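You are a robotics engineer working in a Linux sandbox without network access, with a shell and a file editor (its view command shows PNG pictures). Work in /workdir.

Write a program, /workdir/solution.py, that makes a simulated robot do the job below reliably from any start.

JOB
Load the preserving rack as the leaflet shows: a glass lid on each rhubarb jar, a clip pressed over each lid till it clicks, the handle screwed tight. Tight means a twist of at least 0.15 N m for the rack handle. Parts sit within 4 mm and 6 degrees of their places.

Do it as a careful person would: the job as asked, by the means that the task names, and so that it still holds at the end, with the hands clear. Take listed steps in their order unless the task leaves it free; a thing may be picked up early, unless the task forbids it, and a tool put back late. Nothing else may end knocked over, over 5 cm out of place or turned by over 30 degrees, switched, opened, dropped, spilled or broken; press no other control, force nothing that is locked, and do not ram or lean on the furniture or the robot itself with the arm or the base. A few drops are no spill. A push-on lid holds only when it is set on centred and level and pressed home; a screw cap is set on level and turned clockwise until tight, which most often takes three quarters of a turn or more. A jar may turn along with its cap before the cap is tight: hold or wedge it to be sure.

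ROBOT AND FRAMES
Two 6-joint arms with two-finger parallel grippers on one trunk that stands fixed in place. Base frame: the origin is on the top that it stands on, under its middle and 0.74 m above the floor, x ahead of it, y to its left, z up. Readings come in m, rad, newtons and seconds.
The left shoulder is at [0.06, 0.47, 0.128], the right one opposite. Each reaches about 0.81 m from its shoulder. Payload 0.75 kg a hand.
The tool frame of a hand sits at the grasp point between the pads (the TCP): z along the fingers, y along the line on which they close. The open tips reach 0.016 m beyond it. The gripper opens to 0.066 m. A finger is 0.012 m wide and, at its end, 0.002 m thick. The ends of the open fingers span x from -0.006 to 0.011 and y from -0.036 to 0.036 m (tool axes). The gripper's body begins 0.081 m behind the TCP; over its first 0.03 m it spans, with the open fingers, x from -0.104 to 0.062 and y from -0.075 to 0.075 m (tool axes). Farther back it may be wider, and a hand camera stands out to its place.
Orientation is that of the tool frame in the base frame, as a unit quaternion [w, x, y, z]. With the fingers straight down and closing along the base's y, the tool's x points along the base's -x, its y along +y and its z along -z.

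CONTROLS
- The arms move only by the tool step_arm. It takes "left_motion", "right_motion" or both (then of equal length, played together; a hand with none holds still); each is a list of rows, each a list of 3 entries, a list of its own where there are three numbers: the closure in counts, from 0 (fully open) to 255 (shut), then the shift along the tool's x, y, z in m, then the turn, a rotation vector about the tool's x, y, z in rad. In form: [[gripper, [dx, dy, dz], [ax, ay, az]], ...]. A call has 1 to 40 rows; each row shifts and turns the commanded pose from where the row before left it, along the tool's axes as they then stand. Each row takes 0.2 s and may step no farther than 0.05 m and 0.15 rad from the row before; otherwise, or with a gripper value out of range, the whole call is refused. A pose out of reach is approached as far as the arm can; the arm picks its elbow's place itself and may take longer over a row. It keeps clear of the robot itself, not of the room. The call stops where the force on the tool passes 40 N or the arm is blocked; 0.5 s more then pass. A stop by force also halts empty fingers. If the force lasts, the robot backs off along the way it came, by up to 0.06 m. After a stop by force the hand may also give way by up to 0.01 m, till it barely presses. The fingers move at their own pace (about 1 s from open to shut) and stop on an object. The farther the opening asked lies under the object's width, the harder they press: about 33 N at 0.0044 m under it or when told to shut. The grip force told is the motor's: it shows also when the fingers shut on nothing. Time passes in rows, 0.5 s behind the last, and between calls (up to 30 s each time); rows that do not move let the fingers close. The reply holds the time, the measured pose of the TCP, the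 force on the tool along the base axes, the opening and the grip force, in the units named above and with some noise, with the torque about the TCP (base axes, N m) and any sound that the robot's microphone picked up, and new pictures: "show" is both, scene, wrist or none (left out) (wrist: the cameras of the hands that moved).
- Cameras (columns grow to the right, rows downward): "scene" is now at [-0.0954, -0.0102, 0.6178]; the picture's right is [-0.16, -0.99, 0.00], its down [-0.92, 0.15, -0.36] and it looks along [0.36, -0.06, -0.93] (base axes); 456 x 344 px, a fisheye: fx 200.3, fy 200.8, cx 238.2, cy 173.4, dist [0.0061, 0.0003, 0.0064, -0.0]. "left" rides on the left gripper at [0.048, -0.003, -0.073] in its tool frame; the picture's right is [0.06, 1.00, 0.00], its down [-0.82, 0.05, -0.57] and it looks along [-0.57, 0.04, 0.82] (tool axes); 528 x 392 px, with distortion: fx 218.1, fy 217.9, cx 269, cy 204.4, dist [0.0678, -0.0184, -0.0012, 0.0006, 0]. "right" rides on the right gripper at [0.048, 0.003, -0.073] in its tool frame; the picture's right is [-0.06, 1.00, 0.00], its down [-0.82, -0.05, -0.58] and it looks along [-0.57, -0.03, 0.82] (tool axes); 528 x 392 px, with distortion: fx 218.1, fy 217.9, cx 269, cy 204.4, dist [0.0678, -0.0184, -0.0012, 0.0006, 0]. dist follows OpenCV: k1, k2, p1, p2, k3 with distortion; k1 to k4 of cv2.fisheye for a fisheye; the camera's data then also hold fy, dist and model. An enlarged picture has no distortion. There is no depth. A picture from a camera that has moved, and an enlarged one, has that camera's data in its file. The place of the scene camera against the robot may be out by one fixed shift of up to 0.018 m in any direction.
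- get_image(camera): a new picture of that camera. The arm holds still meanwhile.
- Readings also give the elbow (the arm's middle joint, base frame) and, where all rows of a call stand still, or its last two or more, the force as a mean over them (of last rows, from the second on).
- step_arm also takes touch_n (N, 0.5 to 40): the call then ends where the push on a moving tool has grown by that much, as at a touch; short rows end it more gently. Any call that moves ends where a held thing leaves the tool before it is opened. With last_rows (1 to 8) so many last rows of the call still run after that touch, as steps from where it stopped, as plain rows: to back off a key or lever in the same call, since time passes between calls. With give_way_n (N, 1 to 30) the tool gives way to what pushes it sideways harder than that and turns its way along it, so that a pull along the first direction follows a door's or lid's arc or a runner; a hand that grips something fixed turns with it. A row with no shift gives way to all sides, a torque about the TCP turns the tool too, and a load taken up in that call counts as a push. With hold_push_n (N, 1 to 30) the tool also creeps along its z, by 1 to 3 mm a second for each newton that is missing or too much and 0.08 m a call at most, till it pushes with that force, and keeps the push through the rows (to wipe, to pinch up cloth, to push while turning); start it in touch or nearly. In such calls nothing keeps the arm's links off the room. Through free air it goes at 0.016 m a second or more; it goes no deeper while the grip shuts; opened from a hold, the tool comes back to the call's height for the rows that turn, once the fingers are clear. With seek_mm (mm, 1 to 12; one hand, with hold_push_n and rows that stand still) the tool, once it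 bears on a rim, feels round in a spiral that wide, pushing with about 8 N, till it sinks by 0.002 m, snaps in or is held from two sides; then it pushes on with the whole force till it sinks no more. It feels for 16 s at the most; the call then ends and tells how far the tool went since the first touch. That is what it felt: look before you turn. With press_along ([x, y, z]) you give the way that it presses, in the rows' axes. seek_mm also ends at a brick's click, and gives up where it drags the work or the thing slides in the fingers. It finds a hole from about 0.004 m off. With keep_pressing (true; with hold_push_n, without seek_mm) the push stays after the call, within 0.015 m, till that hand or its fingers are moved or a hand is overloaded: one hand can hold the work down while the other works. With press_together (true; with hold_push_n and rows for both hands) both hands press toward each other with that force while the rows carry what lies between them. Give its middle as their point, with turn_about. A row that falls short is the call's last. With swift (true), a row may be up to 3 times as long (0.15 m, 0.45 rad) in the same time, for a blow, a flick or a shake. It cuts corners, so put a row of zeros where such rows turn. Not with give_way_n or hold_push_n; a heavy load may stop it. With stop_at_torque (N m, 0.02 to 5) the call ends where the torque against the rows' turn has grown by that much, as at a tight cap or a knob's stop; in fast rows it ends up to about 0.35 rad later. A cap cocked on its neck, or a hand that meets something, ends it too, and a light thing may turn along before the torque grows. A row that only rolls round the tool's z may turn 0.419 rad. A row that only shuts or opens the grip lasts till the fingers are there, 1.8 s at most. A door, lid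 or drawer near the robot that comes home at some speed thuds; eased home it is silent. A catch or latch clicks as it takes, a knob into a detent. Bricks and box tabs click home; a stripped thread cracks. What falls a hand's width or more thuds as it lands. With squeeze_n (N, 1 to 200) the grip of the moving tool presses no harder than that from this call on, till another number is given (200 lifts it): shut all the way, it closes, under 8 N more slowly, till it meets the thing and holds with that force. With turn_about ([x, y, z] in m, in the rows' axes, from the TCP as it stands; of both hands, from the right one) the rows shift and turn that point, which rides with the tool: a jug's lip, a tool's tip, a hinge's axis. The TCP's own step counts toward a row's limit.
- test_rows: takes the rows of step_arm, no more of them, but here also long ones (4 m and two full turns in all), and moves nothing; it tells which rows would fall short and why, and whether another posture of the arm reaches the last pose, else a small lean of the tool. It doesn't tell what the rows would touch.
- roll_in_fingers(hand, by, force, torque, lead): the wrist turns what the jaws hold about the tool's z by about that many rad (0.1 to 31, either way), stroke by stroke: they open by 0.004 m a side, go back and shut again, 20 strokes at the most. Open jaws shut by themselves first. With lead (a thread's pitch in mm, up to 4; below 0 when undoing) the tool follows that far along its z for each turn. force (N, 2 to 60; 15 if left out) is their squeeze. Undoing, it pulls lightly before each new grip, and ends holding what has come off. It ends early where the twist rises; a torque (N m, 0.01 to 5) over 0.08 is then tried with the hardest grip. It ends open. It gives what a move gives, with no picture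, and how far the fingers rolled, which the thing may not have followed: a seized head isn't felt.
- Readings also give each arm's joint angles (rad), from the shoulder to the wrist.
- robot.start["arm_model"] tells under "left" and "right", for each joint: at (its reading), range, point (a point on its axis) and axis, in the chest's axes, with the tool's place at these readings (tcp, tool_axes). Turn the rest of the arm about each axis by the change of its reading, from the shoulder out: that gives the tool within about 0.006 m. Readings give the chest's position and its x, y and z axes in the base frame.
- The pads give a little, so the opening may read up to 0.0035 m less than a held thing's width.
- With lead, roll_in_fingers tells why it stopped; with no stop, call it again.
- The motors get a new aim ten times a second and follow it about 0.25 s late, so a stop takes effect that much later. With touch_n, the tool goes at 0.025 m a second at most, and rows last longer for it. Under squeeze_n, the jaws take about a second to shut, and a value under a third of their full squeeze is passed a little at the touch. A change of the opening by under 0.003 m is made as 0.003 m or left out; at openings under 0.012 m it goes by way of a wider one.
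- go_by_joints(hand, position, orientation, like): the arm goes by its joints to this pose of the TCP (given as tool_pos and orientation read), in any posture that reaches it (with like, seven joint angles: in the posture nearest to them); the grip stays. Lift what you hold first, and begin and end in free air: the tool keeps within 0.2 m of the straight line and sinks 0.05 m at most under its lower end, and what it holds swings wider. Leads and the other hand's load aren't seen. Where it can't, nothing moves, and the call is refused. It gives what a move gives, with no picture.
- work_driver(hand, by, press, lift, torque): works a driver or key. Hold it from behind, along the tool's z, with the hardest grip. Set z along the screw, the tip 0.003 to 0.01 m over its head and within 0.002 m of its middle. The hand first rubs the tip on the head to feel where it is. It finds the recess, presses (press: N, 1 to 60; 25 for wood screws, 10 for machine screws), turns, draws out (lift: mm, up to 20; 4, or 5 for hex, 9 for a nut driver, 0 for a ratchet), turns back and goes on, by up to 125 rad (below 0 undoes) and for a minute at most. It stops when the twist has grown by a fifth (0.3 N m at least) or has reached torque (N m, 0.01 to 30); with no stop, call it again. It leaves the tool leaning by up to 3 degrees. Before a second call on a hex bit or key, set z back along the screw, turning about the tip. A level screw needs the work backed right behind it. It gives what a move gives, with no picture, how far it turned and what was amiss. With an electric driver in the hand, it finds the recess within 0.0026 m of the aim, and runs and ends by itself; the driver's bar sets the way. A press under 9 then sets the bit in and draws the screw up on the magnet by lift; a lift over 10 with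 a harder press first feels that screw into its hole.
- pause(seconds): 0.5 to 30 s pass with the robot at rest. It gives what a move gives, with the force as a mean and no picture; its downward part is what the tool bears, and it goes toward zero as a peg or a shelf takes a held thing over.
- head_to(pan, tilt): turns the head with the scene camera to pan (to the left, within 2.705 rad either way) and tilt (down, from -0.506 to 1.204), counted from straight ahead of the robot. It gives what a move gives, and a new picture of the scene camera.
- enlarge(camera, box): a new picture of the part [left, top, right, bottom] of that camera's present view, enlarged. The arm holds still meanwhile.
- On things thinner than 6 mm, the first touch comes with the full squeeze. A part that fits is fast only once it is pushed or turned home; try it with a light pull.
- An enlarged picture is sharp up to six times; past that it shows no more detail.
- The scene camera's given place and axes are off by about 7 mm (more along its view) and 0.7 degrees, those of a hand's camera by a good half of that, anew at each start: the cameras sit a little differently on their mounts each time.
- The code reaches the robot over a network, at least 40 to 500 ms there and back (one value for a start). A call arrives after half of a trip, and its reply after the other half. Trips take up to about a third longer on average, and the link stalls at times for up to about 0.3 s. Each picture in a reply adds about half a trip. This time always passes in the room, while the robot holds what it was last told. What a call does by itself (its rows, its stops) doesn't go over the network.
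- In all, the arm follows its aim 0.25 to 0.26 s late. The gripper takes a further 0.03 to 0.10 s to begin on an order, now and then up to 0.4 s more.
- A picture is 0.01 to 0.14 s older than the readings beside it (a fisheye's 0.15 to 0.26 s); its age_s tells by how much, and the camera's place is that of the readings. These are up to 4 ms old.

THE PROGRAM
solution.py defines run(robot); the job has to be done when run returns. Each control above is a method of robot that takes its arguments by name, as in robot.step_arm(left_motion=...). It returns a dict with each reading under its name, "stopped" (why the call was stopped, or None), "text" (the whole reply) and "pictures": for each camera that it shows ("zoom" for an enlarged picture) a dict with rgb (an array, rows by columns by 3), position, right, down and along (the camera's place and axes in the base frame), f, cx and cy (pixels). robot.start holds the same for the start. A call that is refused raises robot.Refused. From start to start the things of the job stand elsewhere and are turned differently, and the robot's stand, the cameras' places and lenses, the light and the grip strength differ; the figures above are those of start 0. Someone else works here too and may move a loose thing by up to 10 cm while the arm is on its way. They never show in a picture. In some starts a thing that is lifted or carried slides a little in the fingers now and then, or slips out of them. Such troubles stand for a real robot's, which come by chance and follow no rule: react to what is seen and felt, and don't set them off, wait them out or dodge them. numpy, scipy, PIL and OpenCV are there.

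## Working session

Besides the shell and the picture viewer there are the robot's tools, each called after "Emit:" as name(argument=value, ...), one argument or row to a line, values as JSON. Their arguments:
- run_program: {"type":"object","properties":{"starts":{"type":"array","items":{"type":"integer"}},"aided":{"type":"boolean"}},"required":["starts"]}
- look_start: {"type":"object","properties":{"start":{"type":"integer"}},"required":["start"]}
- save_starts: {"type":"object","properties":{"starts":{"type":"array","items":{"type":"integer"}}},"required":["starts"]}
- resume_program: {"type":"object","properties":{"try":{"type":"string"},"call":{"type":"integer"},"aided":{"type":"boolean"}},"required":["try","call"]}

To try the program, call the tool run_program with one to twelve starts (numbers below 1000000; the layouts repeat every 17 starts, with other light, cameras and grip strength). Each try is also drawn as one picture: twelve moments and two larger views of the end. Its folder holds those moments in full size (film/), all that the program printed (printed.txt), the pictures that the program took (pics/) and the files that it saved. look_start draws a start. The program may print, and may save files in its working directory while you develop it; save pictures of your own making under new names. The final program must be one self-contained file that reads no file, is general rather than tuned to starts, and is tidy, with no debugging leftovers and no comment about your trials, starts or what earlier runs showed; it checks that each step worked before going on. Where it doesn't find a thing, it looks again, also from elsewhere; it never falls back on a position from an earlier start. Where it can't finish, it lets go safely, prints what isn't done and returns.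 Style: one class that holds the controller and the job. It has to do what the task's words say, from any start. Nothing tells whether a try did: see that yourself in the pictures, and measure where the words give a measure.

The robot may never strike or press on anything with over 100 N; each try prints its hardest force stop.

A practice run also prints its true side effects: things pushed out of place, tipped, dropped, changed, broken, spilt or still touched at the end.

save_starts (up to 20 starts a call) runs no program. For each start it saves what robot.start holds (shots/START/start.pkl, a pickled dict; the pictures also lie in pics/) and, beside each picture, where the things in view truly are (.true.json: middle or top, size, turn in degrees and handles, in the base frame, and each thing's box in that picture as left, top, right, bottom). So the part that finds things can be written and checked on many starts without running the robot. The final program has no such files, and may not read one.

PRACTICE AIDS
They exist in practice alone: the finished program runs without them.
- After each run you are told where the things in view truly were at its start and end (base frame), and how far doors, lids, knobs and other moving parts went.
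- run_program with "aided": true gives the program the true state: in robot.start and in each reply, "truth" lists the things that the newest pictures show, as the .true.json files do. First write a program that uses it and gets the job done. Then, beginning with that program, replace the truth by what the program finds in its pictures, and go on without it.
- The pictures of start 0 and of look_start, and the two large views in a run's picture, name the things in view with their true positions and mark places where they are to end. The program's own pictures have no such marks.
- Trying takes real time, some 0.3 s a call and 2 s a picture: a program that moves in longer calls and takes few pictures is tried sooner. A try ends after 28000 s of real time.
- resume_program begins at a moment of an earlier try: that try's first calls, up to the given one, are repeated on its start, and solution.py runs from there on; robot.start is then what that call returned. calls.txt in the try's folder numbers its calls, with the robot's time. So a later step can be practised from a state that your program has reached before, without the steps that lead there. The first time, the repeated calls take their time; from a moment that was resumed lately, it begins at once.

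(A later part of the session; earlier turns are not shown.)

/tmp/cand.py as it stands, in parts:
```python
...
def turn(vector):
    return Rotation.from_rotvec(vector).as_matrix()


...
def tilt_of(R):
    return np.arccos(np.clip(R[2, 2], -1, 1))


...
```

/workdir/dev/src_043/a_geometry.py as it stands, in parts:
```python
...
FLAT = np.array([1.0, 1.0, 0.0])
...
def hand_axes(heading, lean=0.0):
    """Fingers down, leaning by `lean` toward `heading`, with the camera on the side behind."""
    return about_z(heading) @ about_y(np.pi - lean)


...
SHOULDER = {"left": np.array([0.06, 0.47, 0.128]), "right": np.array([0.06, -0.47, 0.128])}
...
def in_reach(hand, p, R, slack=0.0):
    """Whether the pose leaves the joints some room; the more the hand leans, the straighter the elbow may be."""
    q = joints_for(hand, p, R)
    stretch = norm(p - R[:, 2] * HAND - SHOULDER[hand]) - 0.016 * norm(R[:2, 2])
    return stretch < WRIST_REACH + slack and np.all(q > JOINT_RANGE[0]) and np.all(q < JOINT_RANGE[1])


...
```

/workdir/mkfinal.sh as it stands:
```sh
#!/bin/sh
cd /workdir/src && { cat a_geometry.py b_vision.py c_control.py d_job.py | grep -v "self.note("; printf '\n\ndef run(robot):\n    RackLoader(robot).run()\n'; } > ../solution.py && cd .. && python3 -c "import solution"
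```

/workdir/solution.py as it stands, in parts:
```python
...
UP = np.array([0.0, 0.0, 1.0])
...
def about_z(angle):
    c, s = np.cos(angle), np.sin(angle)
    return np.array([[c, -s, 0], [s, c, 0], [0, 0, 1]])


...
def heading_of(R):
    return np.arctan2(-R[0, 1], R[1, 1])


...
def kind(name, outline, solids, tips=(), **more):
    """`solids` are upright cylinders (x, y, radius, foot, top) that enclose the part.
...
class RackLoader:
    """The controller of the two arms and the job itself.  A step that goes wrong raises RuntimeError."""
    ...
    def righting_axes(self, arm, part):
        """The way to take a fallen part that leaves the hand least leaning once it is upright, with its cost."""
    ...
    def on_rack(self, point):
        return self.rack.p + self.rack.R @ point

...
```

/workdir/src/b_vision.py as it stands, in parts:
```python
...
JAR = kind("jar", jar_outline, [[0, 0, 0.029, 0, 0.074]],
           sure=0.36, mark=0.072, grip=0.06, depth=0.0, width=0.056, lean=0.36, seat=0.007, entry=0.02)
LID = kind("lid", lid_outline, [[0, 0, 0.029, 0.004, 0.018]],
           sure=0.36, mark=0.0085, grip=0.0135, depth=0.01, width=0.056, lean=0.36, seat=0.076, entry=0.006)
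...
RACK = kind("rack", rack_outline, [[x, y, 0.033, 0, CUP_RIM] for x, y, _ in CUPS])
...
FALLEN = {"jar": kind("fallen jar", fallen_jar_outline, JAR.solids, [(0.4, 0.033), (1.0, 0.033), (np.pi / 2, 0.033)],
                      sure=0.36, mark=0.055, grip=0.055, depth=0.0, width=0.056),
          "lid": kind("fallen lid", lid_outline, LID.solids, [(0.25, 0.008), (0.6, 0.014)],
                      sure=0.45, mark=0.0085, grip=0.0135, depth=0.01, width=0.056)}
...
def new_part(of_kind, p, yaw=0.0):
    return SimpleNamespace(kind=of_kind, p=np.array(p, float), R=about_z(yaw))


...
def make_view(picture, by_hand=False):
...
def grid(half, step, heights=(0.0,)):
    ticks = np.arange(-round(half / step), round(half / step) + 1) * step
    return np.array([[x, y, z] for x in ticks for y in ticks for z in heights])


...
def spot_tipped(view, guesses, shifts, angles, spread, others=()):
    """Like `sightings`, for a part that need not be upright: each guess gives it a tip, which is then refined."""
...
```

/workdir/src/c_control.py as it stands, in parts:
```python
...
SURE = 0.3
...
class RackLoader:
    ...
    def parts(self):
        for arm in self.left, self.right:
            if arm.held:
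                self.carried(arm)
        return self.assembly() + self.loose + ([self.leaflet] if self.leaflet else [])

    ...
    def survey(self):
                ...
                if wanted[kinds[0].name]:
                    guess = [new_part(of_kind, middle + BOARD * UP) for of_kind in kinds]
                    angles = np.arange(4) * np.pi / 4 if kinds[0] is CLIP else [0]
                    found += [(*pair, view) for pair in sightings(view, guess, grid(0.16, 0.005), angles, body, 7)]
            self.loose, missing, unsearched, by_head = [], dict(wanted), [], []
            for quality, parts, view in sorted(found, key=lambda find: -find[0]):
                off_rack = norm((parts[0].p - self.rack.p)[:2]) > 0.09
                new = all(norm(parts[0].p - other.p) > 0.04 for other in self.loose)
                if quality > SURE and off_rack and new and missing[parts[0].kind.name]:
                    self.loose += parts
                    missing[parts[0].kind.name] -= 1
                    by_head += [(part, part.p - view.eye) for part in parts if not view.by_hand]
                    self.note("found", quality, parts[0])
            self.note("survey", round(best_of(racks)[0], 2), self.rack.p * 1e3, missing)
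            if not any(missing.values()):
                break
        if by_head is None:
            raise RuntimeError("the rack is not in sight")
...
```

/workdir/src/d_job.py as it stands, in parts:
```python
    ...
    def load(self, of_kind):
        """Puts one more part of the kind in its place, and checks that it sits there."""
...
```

```bash
cd /workdir; cat > /tmp/an3.py <<'E'
import sys,json,cv2,time,numpy as np
from multiprocessing import Pool
sys.path.insert(0,'/tmp'); from cand import *
np.set_printoptions(precision=1,suppress=True,linewidth=200)
def job(a):
    r,n,mid,rack=a; D=f'/workdir/runs/044_start{r}/pics/'
    body=[new_part(RACK,[*rack[:2],0],np.radians(rack[2]))]
    j=json.load(open(D+n+'.json')); v=make_view(dict(j,rgb=cv2.imread(D+n+'.png')[:,:,::-1]))
    out=f'{r} {n}'
    for tip,foot in (.6,.014),(.95,.02):
        g=SimpleNamespace(kind=FALLEN['lid'],p=np.array([*mid,foot]),R=turn([tip,0,0]))
        f=sorted(spot_tipped(v,[g],grid(.09,.006),np.radians(np.arange(0,360,15)),[.004]*3+[.12,.12,.02],body),key=lambda p:-p[0])[:1]
        out+=' | '+' '.join('%.2f %s tilt %.0f top %.0f;'%(q,p.p*1e3,np.degrees(tilt_of(p.R)),np.degrees(np.arctan2(p.R[1,2],p.R[0,2]))) for q,p in f)
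    return out
A,B=(.354,.12,24),(.363,.127,30)
jobs=[(212,n,(.4,.21),A) for n in ('141_left','145_left','130_zoom','131_zoom')]+[(214,n,(.37,.22),B) for n in ('122_left','111_zoom','112_zoom')]
with Pool(2) as P:
    for r in P.imap(job,jobs): print(r,flush=True)
ims=[]
for r,n,_,_ in jobs[:3]+jobs[4:]:
    im=cv2.resize(cv2.imread(f'/workdir/runs/044_start{r}/pics/{n}.png'),(528,392)); ims.append((255*(im/255.)**.75).astype(np.uint8))
cv2.imwrite('/workdir/view/a.png',np.vstack([np.hstack(ims[:3]),np.hstack(ims[3:])]))
E
OMP_NUM_THREADS=1 timeout 100 python3 /tmp/an3.py
```

```text
212 141_left | 0.22 [402.  221.6  13.9] tilt 33 top 103; | 0.54 [394.4 216.7  18.2] tilt 53 top 66;
212 145_left | 0.32 [413.  220.5  11.9] tilt 40 top 77; | 0.50 [401.  216.4  20.4] tilt 53 top 65;
212 130_zoom | 0.31 [398.1 214.8  13.6] tilt 43 top 81; | 0.32 [403.8 230.1  22. ] tilt 50 top 44;
212 131_zoom | 0.32 [398.1 214.9  13.6] tilt 43 top 82; | 0.32 [403.9 230.   22. ] tilt 50 top 44;
214 122_left | 0.33 [380.2 223.9  10.2] tilt 30 top -100; | 0.55 [380.4 216.7  13.9] tilt 51 top 108;
214 111_zoom | 0.52 [345.2 226.3  18.3] tilt 50 top 105; | 0.53 [344.  225.7  20. ] tilt 50 top 105;
214 112_zoom | 0.51 [344.7 226.3  18.5] tilt 49 top 104; | 0.52 [343.9 225.8  20. ] tilt 50 top 105;
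```

View /workdir/view/a.png

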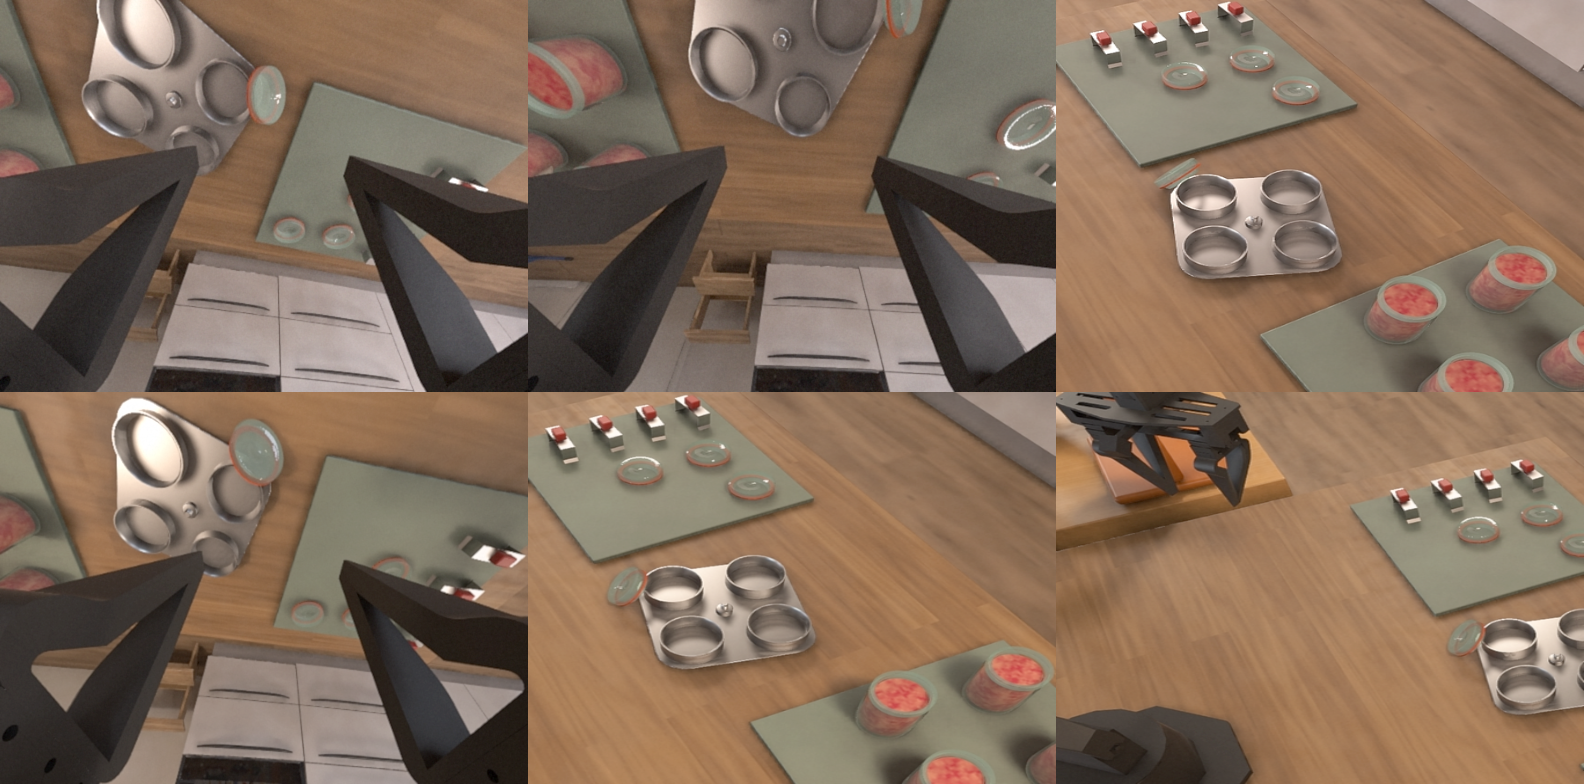

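```bash
cd /workdir; for k in jar lid clip handle; do echo -n "$k "; grep -h "found $k" runs/03*/notes.txt runs/04*/notes.txt | awk '{print $4}' | sort -n | awk '{a[NR]=$1} END{print NR, a[1],a[2],a[3],a[5],a[10],a[int(NR/10)],a[int(NR/2)]}'; done
cd src; python3 - <<'E'
import sys
sys.path.insert(0,'../tools'); from sub import sub
sub('b_vision.py','''[(0.25, 0.008), (0.6, 0.014)]''','''[(0.25, 0.008), (0.6, 0.014), (0.95, 0.02)]''')
E
cd ..; ./mkfinal.sh; python3 - <<'E'
import pickle,numpy as np
from solution import *
np.set_printoptions(precision=1,suppress=True)
robot=SimpleNamespace(start=pickle.load(open('shots/0/start.pkl','rb')))
for p,tilt,top in (([.429,.201,.009],24,10),([.398,.217,.018],53,66),([.355,.226,.018],50,105),([.45,.06,.012],30,-30),([.45,.15,.012],45,15)):
    s=RackLoader(robot); s.rack=new_part(RACK,[.354,.12,0],np.radians(24))
    for c in s.cups: c.parts=[new_part(JAR,s.on_rack(c.point)+UP*.007),new_part(LID,s.on_rack(c.point)+UP*.076)]
    L=SimpleNamespace(kind=FALLEN['lid'],p=np.array(p),R=about_z(np.radians(top+90))@turn([np.radians(tilt),0,0]))
    for arm in s.left,s.right:
        c,R=s.righting_axes(arm,L)
        print(p,tilt,top,arm.name,round(c,2),None if R is None else np.degrees([heading_of(R),tilt_of(-R),np.arccos(-R[:,2]@L.R[:,2])]))
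E
```

```text
jar 682 0.30 0.34 0.36 0.36 0.37 0.39 0.45
lid 839 0.38 0.38 0.47 0.48 0.48 0.54 0.60
clip 848 0.46 0.47 0.47 0.47 0.48 0.53 0.59
handle 209 0.32 0.40 0.41 0.41 0.41 0.42 0.46
[0.429, 0.201, 0.009] 24 10 left 0.02 [10. 25.  1.]
[0.429, 0.201, 0.009] 24 10 right inf None
[0.398, 0.217, 0.018] 53 66 left 0.05 [-114.   50.    3.]
[0.398, 0.217, 0.018] 53 66 right inf None
[0.355, 0.226, 0.018] 50 105 left 0.0 [-75.  50.   0.]
[0.355, 0.226, 0.018] 50 105 right inf None
[0.45, 0.06, 0.012] 30 -30 left inf None
[0.45, 0.06, 0.012] 30 -30 right inf None
[0.45, 0.15, 0.012] 45 15 left 0.26 [15. 30. 15.]
[0.45, 0.15, 0.012] 45 15 right inf None
```

```bash
cd /workdir/src; python3 - <<'E'
import sys
sys.path.insert(0,'../tools'); from sub import sub
sub('c_control.py','''                if quality > SURE and off_rack and new and missing[parts[0].kind.name]:
''','''                upright = quality > (LID.sure if parts[0].kind is LID else SURE)
                if upright and off_rack and new and missing[parts[0].kind.name]:
''')
E
cd ..; ./mkfinal.sh; cp solution.py dev/final_045.py; rm -rf dev/src_045; cp -r src dev/src_045; diff dev/final_043.py solution.py; md5sum solution.py; awk 'length>120' solution.py | wc -l; python3 -m pyflakes solution.py 2>&1 | head
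```

```text
345,346c345,349
< def kind(name, outline, solids, **more):
<     """`solids` are upright cylinders (x, y, radius, foot, top) that enclose the part."""
---
> def kind(name, outline, solids, tips=(), **more):
>     """`solids` are upright cylinders (x, y, radius, foot, top) that enclose the part.
> 
>     A fallen part has `tips`: the tilts at which it is looked for, each with the height of its foot.
>     """
348c351
<     return SimpleNamespace(name=name, outline=outline, solids=solids, height=solids[:, 4].max(), **more)
---
>     return SimpleNamespace(name=name, outline=outline, solids=solids, height=solids[:, 4].max(), tips=tips, **more)
357,358d359
< FALLEN_JAR = kind("fallen jar", fallen_jar_outline, JAR.solids,
<                   sure=0.36, mark=0.055, grip=0.055, depth=0.0, width=0.056)
369a371,374
> FALLEN = {"jar": kind("fallen jar", fallen_jar_outline, JAR.solids, [(0.4, 0.033), (1.0, 0.033), (np.pi / 2, 0.033)],
>                       sure=0.36, mark=0.055, grip=0.055, depth=0.0, width=0.056),
>           "lid": kind("fallen lid", lid_outline, LID.solids, [(0.25, 0.008), (0.6, 0.014), (0.95, 0.02)],
>                       sure=0.45, mark=0.0085, grip=0.0135, depth=0.01, width=0.056)}
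583,586c588,590
< def spot_fallen_jar(view, middle, others):
<     """Likely poses of a jar that lies on its side or leans on something, each with its quality."""
<     guesses = [SimpleNamespace(kind=FALLEN_JAR, p=middle + 0.033 * UP, R=turn([tip, 0, 0]))
<                for tip in (0.4, 1.0, np.pi / 2)]
---
> def spot_fallen(view, middle, of_kind, others):
>     """Likely poses of a part that lies on its side or leans on something, each with its quality."""
>     guesses = [SimpleNamespace(kind=of_kind, p=middle + foot * UP, R=turn([tip, 0, 0])) for tip, foot in of_kind.tips]
589,590c593,594
<     return [(quality, jar) for quality, jar in found
<             if all(norm((jar.p + jar.R[:, 2] * JAR.height / 2 - other.p)[:2]) > 0.04 for other in others)]
---
>     return [(quality, part) for quality, part in found
>             if all(norm((part.p + part.R[:, 2] * of_kind.height / 2 - other.p)[:2]) > 0.04 for other in others)]
610a615
> # The middles of the stretches of table that the head searches, and of those that the hands search after it.
611a617
> LOOKOUTS = [(0.6, 0.3), (0.46, 0.18), (0.45, 0.05), (0.2, -0.15)]
904c910
<         fallen = parts[0].kind is FALLEN_JAR
---
>         fallen = bool(parts[0].kind.tips)
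974,975c980,981
<         for arm, x, y in (self.left, 0.6, 0.3), (self.left, 0.45, 0.05), (self.right, 0.2, -0.15):
<             middle = np.array([x, y, 0.0])
---
>         for x, y in LOOKOUTS:
>             arm, middle = self.left if y > 0 else self.right, np.array([x, y, 0.0])
1007c1013,1014
<                 if quality > SURE and off_rack and new and missing[parts[0].kind.name]:
---
>                 upright = quality > (LID.sure if parts[0].kind is LID else SURE)
>                 if upright and off_rack and new and missing[parts[0].kind.name]:
1049,1052c1056,1059
<     def righting_axes(self, arm, jar):
<         """The way to take a fallen jar that leaves the hand least leaning once the jar is upright, with its cost."""
<         mouth, options = np.arctan2(jar.R[1, 2], jar.R[0, 2]), [(np.inf, None)]
<         obstacles, tilt = np.vstack([self.obstacles(), FIXTURES]), min(tilt_of(jar.R), np.pi / 2)
---
>     def righting_axes(self, arm, part):
>         """The way to take a fallen part that leaves the hand least leaning once it is upright, with its cost."""
>         top, options = np.arctan2(part.R[1, 2], part.R[0, 2]), [(np.inf, None)]
>         obstacles, tilt = np.vstack([self.obstacles(), FIXTURES]), min(tilt_of(part.R), np.pi / 2)
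1054,1055c1061,1062
<             R, left_over = hand_axes(mouth + np.pi * (lean >= 0), lean), abs(tilt - abs(lean))
<             p = self.grasp_point(jar, R)
---
>             R, left_over = hand_axes(top + np.pi * (lean >= 0), lean), abs(tilt - abs(lean))
>             p = self.grasp_point(part, R)
1063c1070
<         cost, R = self.righting_axes(arm, part) if part.kind is FALLEN_JAR else self.grasp_axes(arm, part)
---
>         cost, R = self.righting_axes(arm, part) if part.kind.tips else self.grasp_axes(arm, part)
1188,1189c1195,1197
<     def stand_jar_up(self):
<         """Looks for a jar that has toppled, and sets it upright on a free place."""
---
>     def stand_up(self, of_kind):
>         """Looks for a part of the kind that lies tipped, and sets it upright on a free place."""
>         fallen = FALLEN[of_kind.name]
1192,1195c1200,1203
<             found = [pair for view, middle in batch for pair in spot_fallen_jar(view, middle, self.parts())]
<             quality, jar = best_of(found + [(0, None)])
<             if quality > FALLEN_JAR.sure:
<                 self.pick(min((self.left, self.right), key=lambda arm: self.righting_axes(arm, jar)[0]), jar)
---
>             found = [pair for view, middle in batch for pair in spot_fallen(view, middle, fallen, self.parts())]
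>             quality, part = best_of(found + [(0, None)])
>             if quality > fallen.sure:
>                 self.pick(min((self.left, self.right), key=lambda arm: self.righting_axes(arm, part)[0]), part)
1197c1205
<                 self.loose.append(new_part(JAR, jar.p))
---
>                 self.loose.append(new_part(of_kind, part.p))
1202,1203c1210,1211
<         if of_kind is JAR and lacking(JAR, self.assembly() + self.loose) > 0:
<             self.stand_jar_up()
---
>         if of_kind.name in FALLEN and lacking(of_kind, self.assembly() + self.loose) > 0:
>             self.stand_up(of_kind)
cfa6f5900bb77761d2f27643686c8ec5  solution.py
0
python3.13: No module named pyflakes
```

Emit:
run_program(
  starts=[224,225,226,227,228,229,230,231,232,233,234,235],
)

```text
start 224: the program ran to its end; ended at 1224 s after 768 calls; force stops 0; side effects: none; picture: runs/045_start224/film.png
truly, at the start (base frame, m): preserving rack middle [0.374, 0.111, 0.014], turned 60.0 degrees; rhubarb jar middle [0.159, -0.107, 0.047], turned 48.0 degrees; glass lid middle [0.582, 0.156, 0.018], turned 39.0 degrees; rhubarb jar middle [0.249, -0.06, 0.047], turned 16.0 degrees; glass lid middle [0.647, 0.222, 0.018], turned 39.0 degrees; rhubarb jar middle [0.207, -0.214, 0.047], turned 61.0 degrees; glass lid middle [0.522, 0.23, 0.018], turned 39.0 degrees; rhubarb jar middle [0.302, -0.157, 0.047], turned 28.0 degrees; glass lid middle [0.587, 0.296, 0.018], turned 39.0 degrees; spring clip middle [0.746, 0.263, 0.029], turned 43.0 degrees; spring clip middle [0.707, 0.311, 0.029], turned 34.0 degrees; spring clip middle [0.668, 0.36, 0.029], turned 41.0 degrees; spring clip middle [0.629, 0.408, 0.029], turned 36.0 degrees; rack handle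 middle [0.052, -0.129, 0.08], turned 36.0 degrees; preserving rack leaflet middle [0.257, 0.342, 0.133], turned 37.0 degrees; jar board middle [0.186, -0.143, 0.025], turned 36.0 degrees
truly, at the end (base frame, m): preserving rack middle [0.372, 0.111, 0.014], turned 58.0 degrees; rhubarb jar middle [0.357, 0.174, 0.045], turned 82.0 degrees; glass lid middle [0.357, 0.174, 0.085], turned 25.0 degrees; rhubarb jar middle [0.434, 0.126, 0.045], turned 42.0 degrees; glass lid middle [0.435, 0.126, 0.085], turned 18.0 degrees; rhubarb jar middle [0.387, 0.049, 0.045], turned 80.0 degrees; glass lid middle [0.308, 0.098, 0.085], turned 7.0 degrees; rhubarb jar middle [0.309, 0.097, 0.045], turned 54.0 degrees; glass lid middle [0.388, 0.049, 0.085], turned 8.0 degrees; spring clip middle [0.434, 0.126, 0.088], turned 57.0 degrees; spring clip middle [0.357, 0.174, 0.088], turned 57.0 degrees; spring clip middle [0.387, 0.049, 0.088], turned 58.0 degrees; spring clip middle [0.309, 0.097, 0.088], turned 59.0 degrees; rack handle middle [0.372, 0.111, 0.086], turned 85.0 degrees; preserving rack leaflet middle [0.255, 0.349, 0.133], turned 41.0 degrees; citrus press lever middle [0.631, 0.786, 0.386], turned to 80.0 degrees (shut 80.0, open 0.0)
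truly, parts that move: citrus press lever turns from 80 (shut) to 0 (open) degrees: 80 at the start, 80 to 80 on the way, 80 at the end
The rack is loaded and its handle is tight.

start 225: the program ran to its end; ended at 1146 s after 815 calls; force stops 0; side effects: none; picture: runs/045_start225/film.png
truly, at the start (base frame, m): preserving rack middle [0.379, 0.111, 0.014], turned 29.0 degrees; rhubarb jar middle [0.159, -0.11, 0.047], turned 57.0 degrees; glass lid middle [0.594, 0.152, 0.018], turned 39.0 degrees; rhubarb jar middle [0.24, -0.049, 0.047], turned 25.0 degrees; glass lid middle [0.658, 0.218, 0.018], turned 39.0 degrees; rhubarb jar middle [0.223, -0.209, 0.047], turned 70.0 degrees; glass lid middle [0.533, 0.226, 0.018], turned 39.0 degrees; rhubarb jar middle [0.308, -0.138, 0.047], turned 37.0 degrees; glass lid middle [0.598, 0.292, 0.018], turned 39.0 degrees; spring clip middle [0.757, 0.26, 0.029], turned 43.0 degrees; spring clip middle [0.718, 0.308, 0.029], turned 34.0 degrees; spring clip middle [0.678, 0.356, 0.029], turned 41.0 degrees; spring clip middle [0.639, 0.404, 0.029], turned 36.0 degrees; rack handle middle [0.057, -0.148, 0.08], turned 45.0 degrees; preserving rack leaflet middle [0.183, 0.263, 0.133], turned 43.0 degrees; jar board middle [0.191, -0.141, 0.025], turned 45.0 degrees
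truly, at the end (base frame, m): preserving rack middle [0.38, 0.111, 0.014], turned 29.0 degrees; rhubarb jar middle [0.441, 0.093, 0.045], turned 83.0 degrees; glass lid middle [0.399, 0.174, 0.085], turned 28.0 degrees; rhubarb jar middle [0.398, 0.173, 0.045], turned 60.0 degrees; glass lid middle [0.44, 0.094, 0.085], turned 17.0 degrees; rhubarb jar middle [0.362, 0.049, 0.045], turned 104.0 degrees; glass lid middle [0.32, 0.13, 0.085], turned 11.0 degrees; rhubarb jar middle [0.319, 0.13, 0.045], turned 72.0 degrees; glass lid middle [0.362, 0.049, 0.085], turned 2.0 degrees; spring clip middle [0.441, 0.093, 0.088], turned 30.0 degrees; spring clip middle [0.398, 0.173, 0.088], turned 28.0 degrees; spring clip middle [0.319, 0.13, 0.088], turned 28.0 degrees; spring clip middle [0.362, 0.049, 0.088], turned 31.0 degrees; rack handle middle [0.38, 0.111, 0.086], turned 82.0 degrees; preserving rack leaflet middle [0.176, 0.267, 0.133], turned 41.0 degrees; lid board middle [0.617, 0.281, 0.005], turned 39.0 degrees
The rack is loaded and its handle is tight.

start 226: the program ran to its end; ended at 1147 s after 868 calls; force stops 0; side effects: none; picture: runs/045_start226/film.png
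truly, at the start (base frame, m): preserving rack middle [0.338, 0.11, 0.014], turned 37.0 degrees; rhubarb jar middle [0.159, -0.11, 0.047], turned 57.0 degrees; glass lid middle [0.612, 0.134, 0.018], turned 47.0 degrees; rhubarb jar middle [0.24, -0.049, 0.047], turned 25.0 degrees; glass lid middle [0.668, 0.208, 0.018], turned 47.0 degrees; rhubarb jar middle [0.223, -0.209, 0.047], turned 70.0 degrees; glass lid middle [0.543, 0.199, 0.018], turned 47.0 degrees; rhubarb jar middle [0.308, -0.138, 0.047], turned 37.0 degrees; glass lid middle [0.598, 0.273, 0.018], turned 47.0 degrees; spring clip middle [0.76, 0.263, 0.029], turned 51.0 degrees; spring clip middle [0.714, 0.306, 0.029], turned 42.0 degrees; spring clip middle [0.669, 0.348, 0.029], turned 49.0 degrees; spring clip middle [0.623, 0.39, 0.029], turned 44.0 degrees; rack handle middle [0.057, -0.148, 0.08], turned 45.0 degrees; preserving rack leaflet middle [0.275, 0.355, 0.133], turned 46.0 degrees; lid board middle [0.618, 0.265, 0.005], turned 47.0 degrees
truly, at the end (base frame, m): preserving rack middle [0.338, 0.11, 0.014], turned 37.0 degrees; rhubarb jar middle [0.401, 0.102, 0.045], turned 89.0 degrees; glass lid middle [0.347, 0.174, 0.085], turned 40.0 degrees; rhubarb jar middle [0.347, 0.174, 0.045], turned 49.0 degrees; glass lid middle [0.402, 0.102, 0.085], turned 17.0 degrees; rhubarb jar middle [0.328, 0.048, 0.045], turned 88.0 degrees; glass lid middle [0.275, 0.12, 0.085], turned 14.0 degrees; rhubarb jar middle [0.275, 0.12, 0.045], turned 55.0 degrees; glass lid middle [0.328, 0.049, 0.085], turned 8.0 degrees; spring clip middle [0.401, 0.102, 0.088], turned 37.0 degrees; spring clip middle [0.347, 0.174, 0.088], turned 36.0 degrees; spring clip middle [0.328, 0.048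, 0.088], turned 38.0 degrees; spring clip middle [0.275, 0.12, 0.088], turned 37.0 degrees; rack handle middle [0.338, 0.11, 0.086], turned 86.0 degrees; preserving rack leaflet middle [0.279, 0.36, 0.133], turned 50.0 degrees; citrus press lever middle [0.631, 0.786, 0.386], turned to 80.0 degrees (shut 80.0, open 0.0)
truly, parts that move: citrus press lever turns from 80 (shut) to 0 (open) degrees: 80 at the start, 80 to 80 on the way, 80 at the end
The rack is loaded and its handle is tight.

start 227: the program ran to its end; ended at 861 s after 484 calls; force stops 0; side effects: none; picture: runs/045_start227/film.png
truly, at the start (base frame, m): preserving rack middle [0.334, 0.105, 0.014], turned 63.0 degrees; rhubarb jar middle [0.176, -0.122, 0.047], turned 56.0 degrees; glass lid middle [0.575, 0.152, 0.018], turned 43.0 degrees; rhubarb jar middle [0.258, -0.063, 0.047], turned 24.0 degrees; glass lid middle [0.635, 0.222, 0.018], turned 43.0 degrees; rhubarb jar middle [0.238, -0.221, 0.047], turned 69.0 degrees; glass lid middle [0.51, 0.221, 0.018], turned 43.0 degrees; rhubarb jar middle [0.324, -0.152, 0.047], turned 36.0 degrees; glass lid middle [0.57, 0.291, 0.018], turned 43.0 degrees; spring clip middle [0.731, 0.271, 0.029], turned 47.0 degrees; spring clip middle [0.688, 0.316, 0.029], turned 38.0 degrees; spring clip middle [0.646, 0.361, 0.029], turned 45.0 degrees; spring clip middle [0.603, 0.406, 0.029], turned 40.0 degrees; rack handle middle [0.073, -0.159, 0.08], turned 44.0 degrees; preserving rack leaflet middle [0.219, 0.338, 0.133], turned 45.0 degrees; jar board middle [0.207, -0.154, 0.025], turned 44.0 degrees
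truly, at the end (base frame, m): preserving rack middle [0.376, 0.044, 0.014], turned 62.0 degrees; rhubarb jar middle [0.359, 0.104, 0.045], turned 88.0 degrees; glass lid middle [0.575, 0.152, 0.018], turned 43.0 degrees; rhubarb jar middle [0.437, 0.062, 0.045], turned 44.0 degrees; glass lid middle [0.635, 0.222, 0.018], turned 43.0 degrees; rhubarb jar middle [0.395, -0.017, 0.045], turned 90.0 degrees; glass lid middle [0.314, 0.024, 0.085], turned 16.0 degrees; rhubarb jar middle [0.315, 0.025, 0.045], turned 57.0 degrees; glass lid middle [0.258, -0.065, 0.018], turned -7.0 degrees; spring clip middle [0.731, 0.271, 0.029], turned 47.0 degrees; spring clip middle [0.688, 0.316, 0.029], turned 38.0 degrees; spring clip middle [0.646, 0.361, 0.029], turned 45.0 degrees; spring clip middle [0.603, 0.406, 0.029], turned 40.0 degrees; rack handle middle [0.073, -0.159, 0.08], turned 44.0 degrees; preserving rack leaflet middle [0.221, 0.335, 0.133], turned 45.0 degrees; citrus press lever middle [0.631, 0.786, 0.386], turned to 80.0 degrees (shut 80.0, open 0.0)
truly, parts that move: citrus press lever turns from 80 (shut) to 0 (open) degrees: 80 at the start, 80 to 80 on the way, 80 at the end
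At 444 s: the left hand is held up.
At 554 s: the left hand is held up.
At 669 s: the left hand is held up.
At 767 s: the left hand is held up.
Not done: lid 2, lid 3, lid 4, clip 1, clip 2, clip 3, clip 4, setting the handle on, tightening the handle.

start 228: the simulator could not run this start; take another

start 229: the simulator could not run this start; take another

start 230: the program ran to its end; ended at 1417 s after 825 calls; force stops 0; side effects: none; picture: runs/045_start230/film.png
truly, at the start (base frame, m): preserving rack middle [0.329, 0.122, 0.014], turned 47.0 degrees; rhubarb jar middle [0.165, -0.109, 0.047], turned 50.0 degrees; glass lid middle [0.586, 0.14, 0.018], turned 44.0 degrees; rhubarb jar middle [0.254, -0.06, 0.047], turned 18.0 degrees; glass lid middle [0.645, 0.212, 0.018], turned 44.0 degrees; rhubarb jar middle [0.216, -0.215, 0.047], turned 63.0 degrees; glass lid middle [0.52, 0.209, 0.018], turned 44.0 degrees; rhubarb jar middle [0.309, -0.156, 0.047], turned 30.0 degrees; glass lid middle [0.579, 0.28, 0.018], turned 44.0 degrees; spring clip middle [0.74, 0.261, 0.029], turned 48.0 degrees; spring clip middle [0.697, 0.306, 0.029], turned 39.0 degrees; spring clip middle [0.654, 0.351, 0.029], turned 46.0 degrees; spring clip middle [0.611, 0.395, 0.029], turned 41.0 degrees; rack handle middle [0.059, -0.135, 0.08], turned 38.0 degrees; preserving rack leaflet middle [0.224, 0.291, 0.136], turned 54.0 degrees; lid board middle [0.599, 0.271, 0.005], turned 44.0 degrees
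truly, at the end (base frame, m): preserving rack middle [0.328, 0.122, 0.014], turned 46.0 degrees; rhubarb jar middle [0.392, 0.124, 0.045], turned 78.0 degrees; glass lid middle [0.328, 0.186, 0.085], turned 24.0 degrees; rhubarb jar middle [0.327, 0.186, 0.045], turned 36.0 degrees; glass lid middle [0.392, 0.124, 0.085], turned 22.0 degrees; rhubarb jar middle [0.329, 0.06, 0.045], turned 78.0 degrees; glass lid middle [0.265, 0.121, 0.085], turned 14.0 degrees; rhubarb jar middle [0.265, 0.122, 0.045], turned 52.0 degrees; glass lid middle [0.329, 0.06, 0.085], turned 1.0 degrees; spring clip middle [0.392, 0.124, 0.088], turned 45.0 degrees; spring clip middle [0.327, 0.186, 0.088], turned 45.0 degrees; spring clip middle [0.329, 0.06, 0.088], turned 45.0 degrees; spring clip middle [0.265, 0.122, 0.088], turned 46.0 degrees; rack handle middle [0.328, 0.122, 0.086], turned 94.0 degrees; preserving rack leaflet middle [0.219, 0.297, 0.133], turned 43.0 degrees; citrus press lever middle [0.631, 0.786, 0.386], turned to 80.0 degrees (shut 80.0, open 0.0)
truly, parts that move: citrus press lever turns from 80 (shut) to 0 (open) degrees: 80 at the start, 80 to 80 on the way, 80 at the end
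The rack is loaded and its handle is tight.

start 231: the program ran to its end; ended at 1195 s after 812 calls; force stops 0; side effects: none; picture: runs/045_start231/film.png
truly, at the start (base frame, m): preserving rack middle [0.363, 0.127, 0.014], turned 30.0 degrees; rhubarb jar middle [0.162, -0.117, 0.047], turned 54.0 degrees; glass lid middle [0.605, 0.162, 0.018], turned 44.0 degrees; rhubarb jar middle [0.246, -0.061, 0.047], turned 22.0 degrees; glass lid middle [0.664, 0.234, 0.018], turned 44.0 degrees; rhubarb jar middle [0.22, -0.219, 0.047], turned 67.0 degrees; glass lid middle [0.538, 0.23, 0.018], turned 44.0 degrees; rhubarb jar middle [0.308, -0.153, 0.047], turned 34.0 degrees; glass lid middle [0.597, 0.301, 0.018], turned 44.0 degrees; spring clip middle [0.758, 0.284, 0.029], turned 48.0 degrees; spring clip middle [0.715, 0.329, 0.029], turned 39.0 degrees; spring clip middle [0.671, 0.373, 0.029], turned 46.0 degrees; spring clip middle [0.628, 0.417, 0.029], turned 41.0 degrees; rack handle middle [0.057, -0.151, 0.08], turned 42.0 degrees; preserving rack leaflet middle [0.264, 0.341, 0.133], turned 44.0 degrees; lid board middle [0.617, 0.293, 0.005], turned 44.0 degrees
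truly, at the end (base frame, m): preserving rack middle [0.363, 0.128, 0.014], turned 29.0 degrees; rhubarb jar middle [0.425, 0.11, 0.045], turned 87.0 degrees; glass lid middle [0.38, 0.187, 0.085], turned 36.0 degrees; rhubarb jar middle [0.38, 0.188, 0.045], turned 58.0 degrees; glass lid middle [0.425, 0.111, 0.085], turned 14.0 degrees; rhubarb jar middle [0.345, 0.066, 0.045], turned 92.0 degrees; glass lid middle [0.3, 0.144, 0.085], turned 11.0 degrees; rhubarb jar middle [0.301, 0.144, 0.045], turned 66.0 degrees; glass lid middle [0.344, 0.065, 0.085], turned 4.0 degrees; spring clip middle [0.425, 0.11, 0.088], turned 29.0 degrees; spring clip middle [0.38, 0.188, 0.088], turned 32.0 degrees; spring clip middle [0.301, 0.144, 0.088], turned 30.0 degrees; spring clip middle [0.345, 0.066, 0.088], turned 31.0 degrees; rack handle middle [0.363, 0.128, 0.086], turned 83.0 degrees; preserving rack leaflet middle [0.264, 0.341, 0.133], turned 41.0 degrees; citrus press lever middle [0.631, 0.786, 0.386], turned to 80.0 degrees (shut 80.0, open 0.0)
truly, parts that move: citrus press lever turns from 80 (shut) to 0 (open) degrees: 80 at the start, 80 to 80 on the way, 80 at the end
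The rack is loaded and its handle is tight.

start 232: the simulator could not run this start; take another

start 233: the program ran to its end; ended at 1196 s after 786 calls; force stops 0; side effects: none; picture: runs/045_start233/film.png
truly, at the start (base frame, m): preserving rack middle [0.36, 0.105, 0.014], turned 48.0 degrees; rhubarb jar middle [0.172, -0.12, 0.047], turned 55.0 degrees; glass lid middle [0.609, 0.127, 0.018], turned 47.0 degrees; rhubarb jar middle [0.256, -0.064, 0.047], turned 23.0 degrees; glass lid middle [0.665, 0.201, 0.018], turned 47.0 degrees; rhubarb jar middle [0.232, -0.222, 0.047], turned 68.0 degrees; glass lid middle [0.54, 0.192, 0.018], turned 47.0 degrees; rhubarb jar middle [0.32, -0.155, 0.047], turned 35.0 degrees; glass lid middle [0.595, 0.266, 0.018], turned 47.0 degrees; spring clip middle [0.757, 0.255, 0.029], turned 51.0 degrees; spring clip middle [0.712, 0.298, 0.029], turned 42.0 degrees; spring clip middle [0.667, 0.34, 0.029], turned 49.0 degrees; spring clip middle [0.622, 0.383, 0.029], turned 44.0 degrees; rack handle middle [0.068, -0.155, 0.08], turned 43.0 degrees; preserving rack leaflet middle [0.191, 0.243, 0.133], turned 42.0 degrees; jar board middle [0.203, -0.153, 0.025], turned 43.0 degrees
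truly, at the end (base frame, m): preserving rack middle [0.36, 0.105, 0.014], turned 48.0 degrees; rhubarb jar middle [0.424, 0.109, 0.045], turned 84.0 degrees; glass lid middle [0.359, 0.168, 0.085], turned 38.0 degrees; rhubarb jar middle [0.358, 0.168, 0.045], turned 44.0 degrees; glass lid middle [0.425, 0.109, 0.085], turned 14.0 degrees; rhubarb jar middle [0.363, 0.041, 0.045], turned 88.0 degrees; glass lid middle [0.298, 0.102, 0.085], turned 19.0 degrees; rhubarb jar middle [0.298, 0.102, 0.045], turned 57.0 degrees; glass lid middle [0.362, 0.041, 0.085], turned 18.0 degrees; spring clip middle [0.424, 0.109, 0.088], turned 47.0 degrees; spring clip middle [0.358, 0.168, 0.088], turned 48.0 degrees; spring clip middle [0.363, 0.041, 0.088], turned 47.0 degrees; spring clip middle [0.298, 0.102, 0.088], turned 47.0 degrees; rack handle middle [0.36, 0.105, 0.086], turned 80.0 degrees; preserving rack leaflet middle [0.177, 0.252, 0.133], turned 44.0 degrees; citrus press lever middle [0.631, 0.786, 0.386], turned to 80.0 degrees (shut 80.0, open 0.0)
truly, parts that move: citrus press lever turns from 80 (shut) to 0 (open) degrees: 80 at the start, 80 to 80 on the way, 80 at the end
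At 307 s: the jar is not where it was.
The rack is loaded and its handle is tight.

start 234: the program ran to its end; ended at 1135 s after 562 calls; force stops 0; side effects: none; picture: runs/045_start234/film.png
truly, at the start (base frame, m): preserving rack middle [0.345, 0.104, 0.014], turned 36.0 degrees; rhubarb jar middle [0.158, -0.107, 0.047], turned 60.0 degrees; glass lid middle [0.582, 0.166, 0.018], turned 45.0 degrees; rhubarb jar middle [0.236, -0.042, 0.047], turned 28.0 degrees; glass lid middle [0.64, 0.238, 0.018], turned 45.0 degrees; rhubarb jar middle [0.227, -0.202, 0.047], turned 73.0 degrees; glass lid middle [0.515, 0.233, 0.018], turned 45.0 degrees; rhubarb jar middle [0.308, -0.126, 0.047], turned 40.0 degrees; glass lid middle [0.572, 0.305, 0.018], turned 45.0 degrees; spring clip middle [0.734, 0.29, 0.029], turned 49.0 degrees; spring clip middle [0.69, 0.334, 0.029], turned 40.0 degrees; spring clip middle [0.646, 0.377, 0.029], turned 47.0 degrees; spring clip middle [0.602, 0.421, 0.029], turned 42.0 degrees; rack handle middle [0.058, -0.151, 0.08], turned 48.0 degrees; preserving rack leaflet middle [0.137, 0.248, 0.133], turned 39.0 degrees; lid board middle [0.592, 0.297, 0.005], turned 45.0 degrees
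truly, at the end (base frame, m): preserving rack middle [0.384, 0.058, 0.014], turned 32.0 degrees; rhubarb jar middle [0.447, 0.044, 0.045], turned 91.0 degrees; glass lid middle [0.447, 0.044, 0.085], turned 26.0 degrees; rhubarb jar middle [0.398, 0.121, 0.045], turned 55.0 degrees; glass lid middle [0.399, 0.121, 0.085], turned 22.0 degrees; rhubarb jar middle [0.37, -0.005, 0.045], turned 64.0 degrees; glass lid middle [0.37, -0.006, 0.085], turned 65.0 degrees; rhubarb jar middle [0.323, 0.072, 0.045], turned 58.0 degrees; glass lid middle [0.323, 0.072, 0.085], turned 3.0 degrees; spring clip middle [0.734, 0.29, 0.029], turned 49.0 degrees; spring clip middle [0.69, 0.334, 0.029], turned 40.0 degrees; spring clip middle [0.646, 0.377, 0.029], turned 47.0 degrees; spring clip middle [0.245, -0.035, 0.029], turned 21.0 degrees; rack handle middle [0.058, -0.151, 0.08], turned 48.0 degrees; preserving rack leaflet middle [0.138, 0.246, 0.133], turned 23.0 degrees; lid board middle [0.592, 0.297, 0.005], turned 45.0 degrees
truly, parts that move: citrus press lever turns from 80 (shut) to 0 (open) degrees: 80 at the start, 80 to 80 on the way, 80 at the end
At 681 s: the left hand is held up.
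At 807 s: the left hand is held up.
At 916 s: the left hand is held up.
At 1027 s: the left hand is held up.
Not done: clip 1, clip 2, clip 3, clip 4, setting the handle on, tightening the handle.

start 235: the program ran to its end; ended at 1295 s after 830 calls; force stops 0; side effects: none; picture: runs/045_start235/film.png
truly, at the start (base frame, m): preserving rack middle [0.368, 0.128, 0.014], turned 59.0 degrees; rhubarb jar middle [0.164, -0.117, 0.047], turned 61.0 degrees; glass lid middle [0.604, 0.135, 0.018], turned 46.0 degrees; rhubarb jar middle [0.241, -0.051, 0.047], turned 29.0 degrees; glass lid middle [0.661, 0.208, 0.018], turned 46.0 degrees; rhubarb jar middle [0.234, -0.211, 0.047], turned 74.0 degrees; glass lid middle [0.536, 0.201, 0.018], turned 46.0 degrees; rhubarb jar middle [0.314, -0.134, 0.047], turned 41.0 degrees; glass lid middle [0.593, 0.274, 0.018], turned 46.0 degrees; spring clip middle [0.754, 0.261, 0.029], turned 50.0 degrees; spring clip middle [0.71, 0.305, 0.029], turned 41.0 degrees; spring clip middle [0.665, 0.348, 0.029], turned 48.0 degrees; spring clip middle [0.62, 0.391, 0.029], turned 43.0 degrees; rack handle middle [0.064, -0.163, 0.08], turned 49.0 degrees; preserving rack leaflet middle [0.278, 0.358, 0.133], turned 42.0 degrees; lid board middle [0.613, 0.266, 0.005], turned 46.0 degrees
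truly, at the end (base frame, m): preserving rack middle [0.367, 0.127, 0.014], turned 58.0 degrees; rhubarb jar middle [0.43, 0.143, 0.045], turned 98.0 degrees; glass lid middle [0.354, 0.19, 0.085], turned 35.0 degrees; rhubarb jar middle [0.353, 0.19, 0.045], turned 58.0 degrees; glass lid middle [0.429, 0.143, 0.085], turned 25.0 degrees; rhubarb jar middle [0.381, 0.066, 0.045], turned 100.0 degrees; glass lid middle [0.306, 0.113, 0.085], turned 14.0 degrees; rhubarb jar middle [0.306, 0.113, 0.045], turned 71.0 degrees; glass lid middle [0.382, 0.067, 0.085], turned 14.0 degrees; spring clip middle [0.43, 0.143, 0.088], turned 55.0 degrees; spring clip middle [0.353, 0.19, 0.088], turned 56.0 degrees; spring clip middle [0.381, 0.066, 0.088], turned 57.0 degrees; spring clip middle [0.306, 0.113, 0.088], turned 57.0 degrees; rack handle middle [0.367, 0.127, 0.086], turned 104.0 degrees; preserving rack leaflet middle [0.278, 0.356, 0.133], turned 45.0 degrees; citrus press lever middle [0.631, 0.786, 0.386], turned to 80.0 degrees (shut 80.0, open 0.0)
truly, parts that move: citrus press lever turns from 80 (shut) to 0 (open) degrees: 80 at the start, 80 to 80 on the way, 80 at the end
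The rack is loaded and its handle is tight.
```

```bash
cd /workdir; grep -n "def in_reach" -A14 src/a_geometry.py; grep -n "out of reach\|short" runs/045_start227/calls.txt | head -5; python3 - <<'E'
import numpy as np
from solution import *
for name,z in (('jar',.007+.02+.022+.06),('lid',.076+.006+.022+.0035),('clip',.068+.026+.022+.0255),('knob+30',.174),('knob',.144)):
    out=[]
    for d in (.51,.52,.53,.54,.55,.567,.59,.61,.63):
        p=SHOULDER['left']*FLAT+about_z(-.95)@[d,0,z]
        out.append('%.2f:'%d+'/'.join(str(next((l for l in np.arange(0,60,2.5) if in_reach('left',p,hand_axes(-.95,np.radians(l)),s)),None)) for s in (0,.012)))
    print(name,*out)
import cv2
ims=[]
for r in 227,234:
    import glob
    F=sorted(glob.glob(f'runs/045_start{r}/film/*.png'))
    ims.append(np.hstack([cv2.resize(cv2.imread(f),(380,286)) for f in (F[1],F[2],F[3],F[6])])); print(r,[f.split('/')[-1] for f in F])
cv2.imwrite('view/a.png',np.vstack(ims))
E
```

```text
120:def in_reach(hand, p, R, slack=0.0):
121-    """Whether the pose leaves the joints some room; the more the hand leans, the straighter the elbow may be."""
122-    q = joints_for(hand, p, R)
123-    stretch = norm(p - R[:, 2] * HAND - SHOULDER[hand]) - 0.016 * norm(R[:2, 2])
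124-    return stretch < WRIST_REACH + slack and np.all(q > JOINT_RANGE[0]) and np.all(q < JOINT_RANGE[1])
125-
126-
127-def joint_lag(hand, q):
128-    """How far each soft joint sags under the arm's weight, and how far friction makes it trail."""
129-    places, axes, (tool, _) = chain(hand, q)
130-
131-    def lever(point, joint):
132-        return axes[joint] @ np.cross(UP, point - places[joint])
133-
134-    elbow, wrist = places[2], places[3]
jar 0.51:0.0/0.0 0.52:0.0/0.0 0.53:0.0/0.0 0.54:0.0/0.0 0.55:0.0/0.0 0.57:5.0/2.5 0.59:10.0/7.5 0.61:15.0/12.5 0.63:20.0/17.5
lid 0.51:0.0/0.0 0.52:0.0/0.0 0.53:0.0/0.0 0.54:0.0/0.0 0.55:0.0/0.0 0.57:5.0/0.0 0.59:10.0/7.5 0.61:15.0/12.5 0.63:20.0/17.5
clip 0.51:0.0/0.0 0.52:0.0/0.0 0.53:0.0/0.0 0.54:0.0/0.0 0.55:2.5/0.0 0.57:7.5/5.0 0.59:12.5/10.0 0.61:17.5/15.0 0.63:22.5/20.0
knob+30 0.51:0.0/0.0 0.52:0.0/0.0 0.53:2.5/0.0 0.54:5.0/0.0 0.55:7.5/2.5 0.57:10.0/7.5 0.59:17.5/12.5 0.61:22.5/17.5 0.63:27.5/22.5
knob 0.51:0.0/0.0 0.52:0.0/0.0 0.53:0.0/0.0 0.54:0.0/0.0 0.55:2.5/0.0 0.57:7.5/5.0 0.59:12.5/10.0 0.61:17.5/15.0 0.63:22.5/20.0
227 ['00_0s.png', '01_34s.png', '02_73s.png', '03_157s.png', '04_219s.png', '05_303s.png', '06_466s.png', '07_585s.png', '08_698s.png', '09_775s.png', '10_839s.png', '11_861s.png']
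234 ['00_0s.png', '01_53s.png', '02_88s.png', '03_199s.png', '04_306s.png', '05_424s.png', '06_647s.png', '07_795s.png', '08_887s.png', '09_1004s.png', '10_1062s.png', '11_1135s.png']
```

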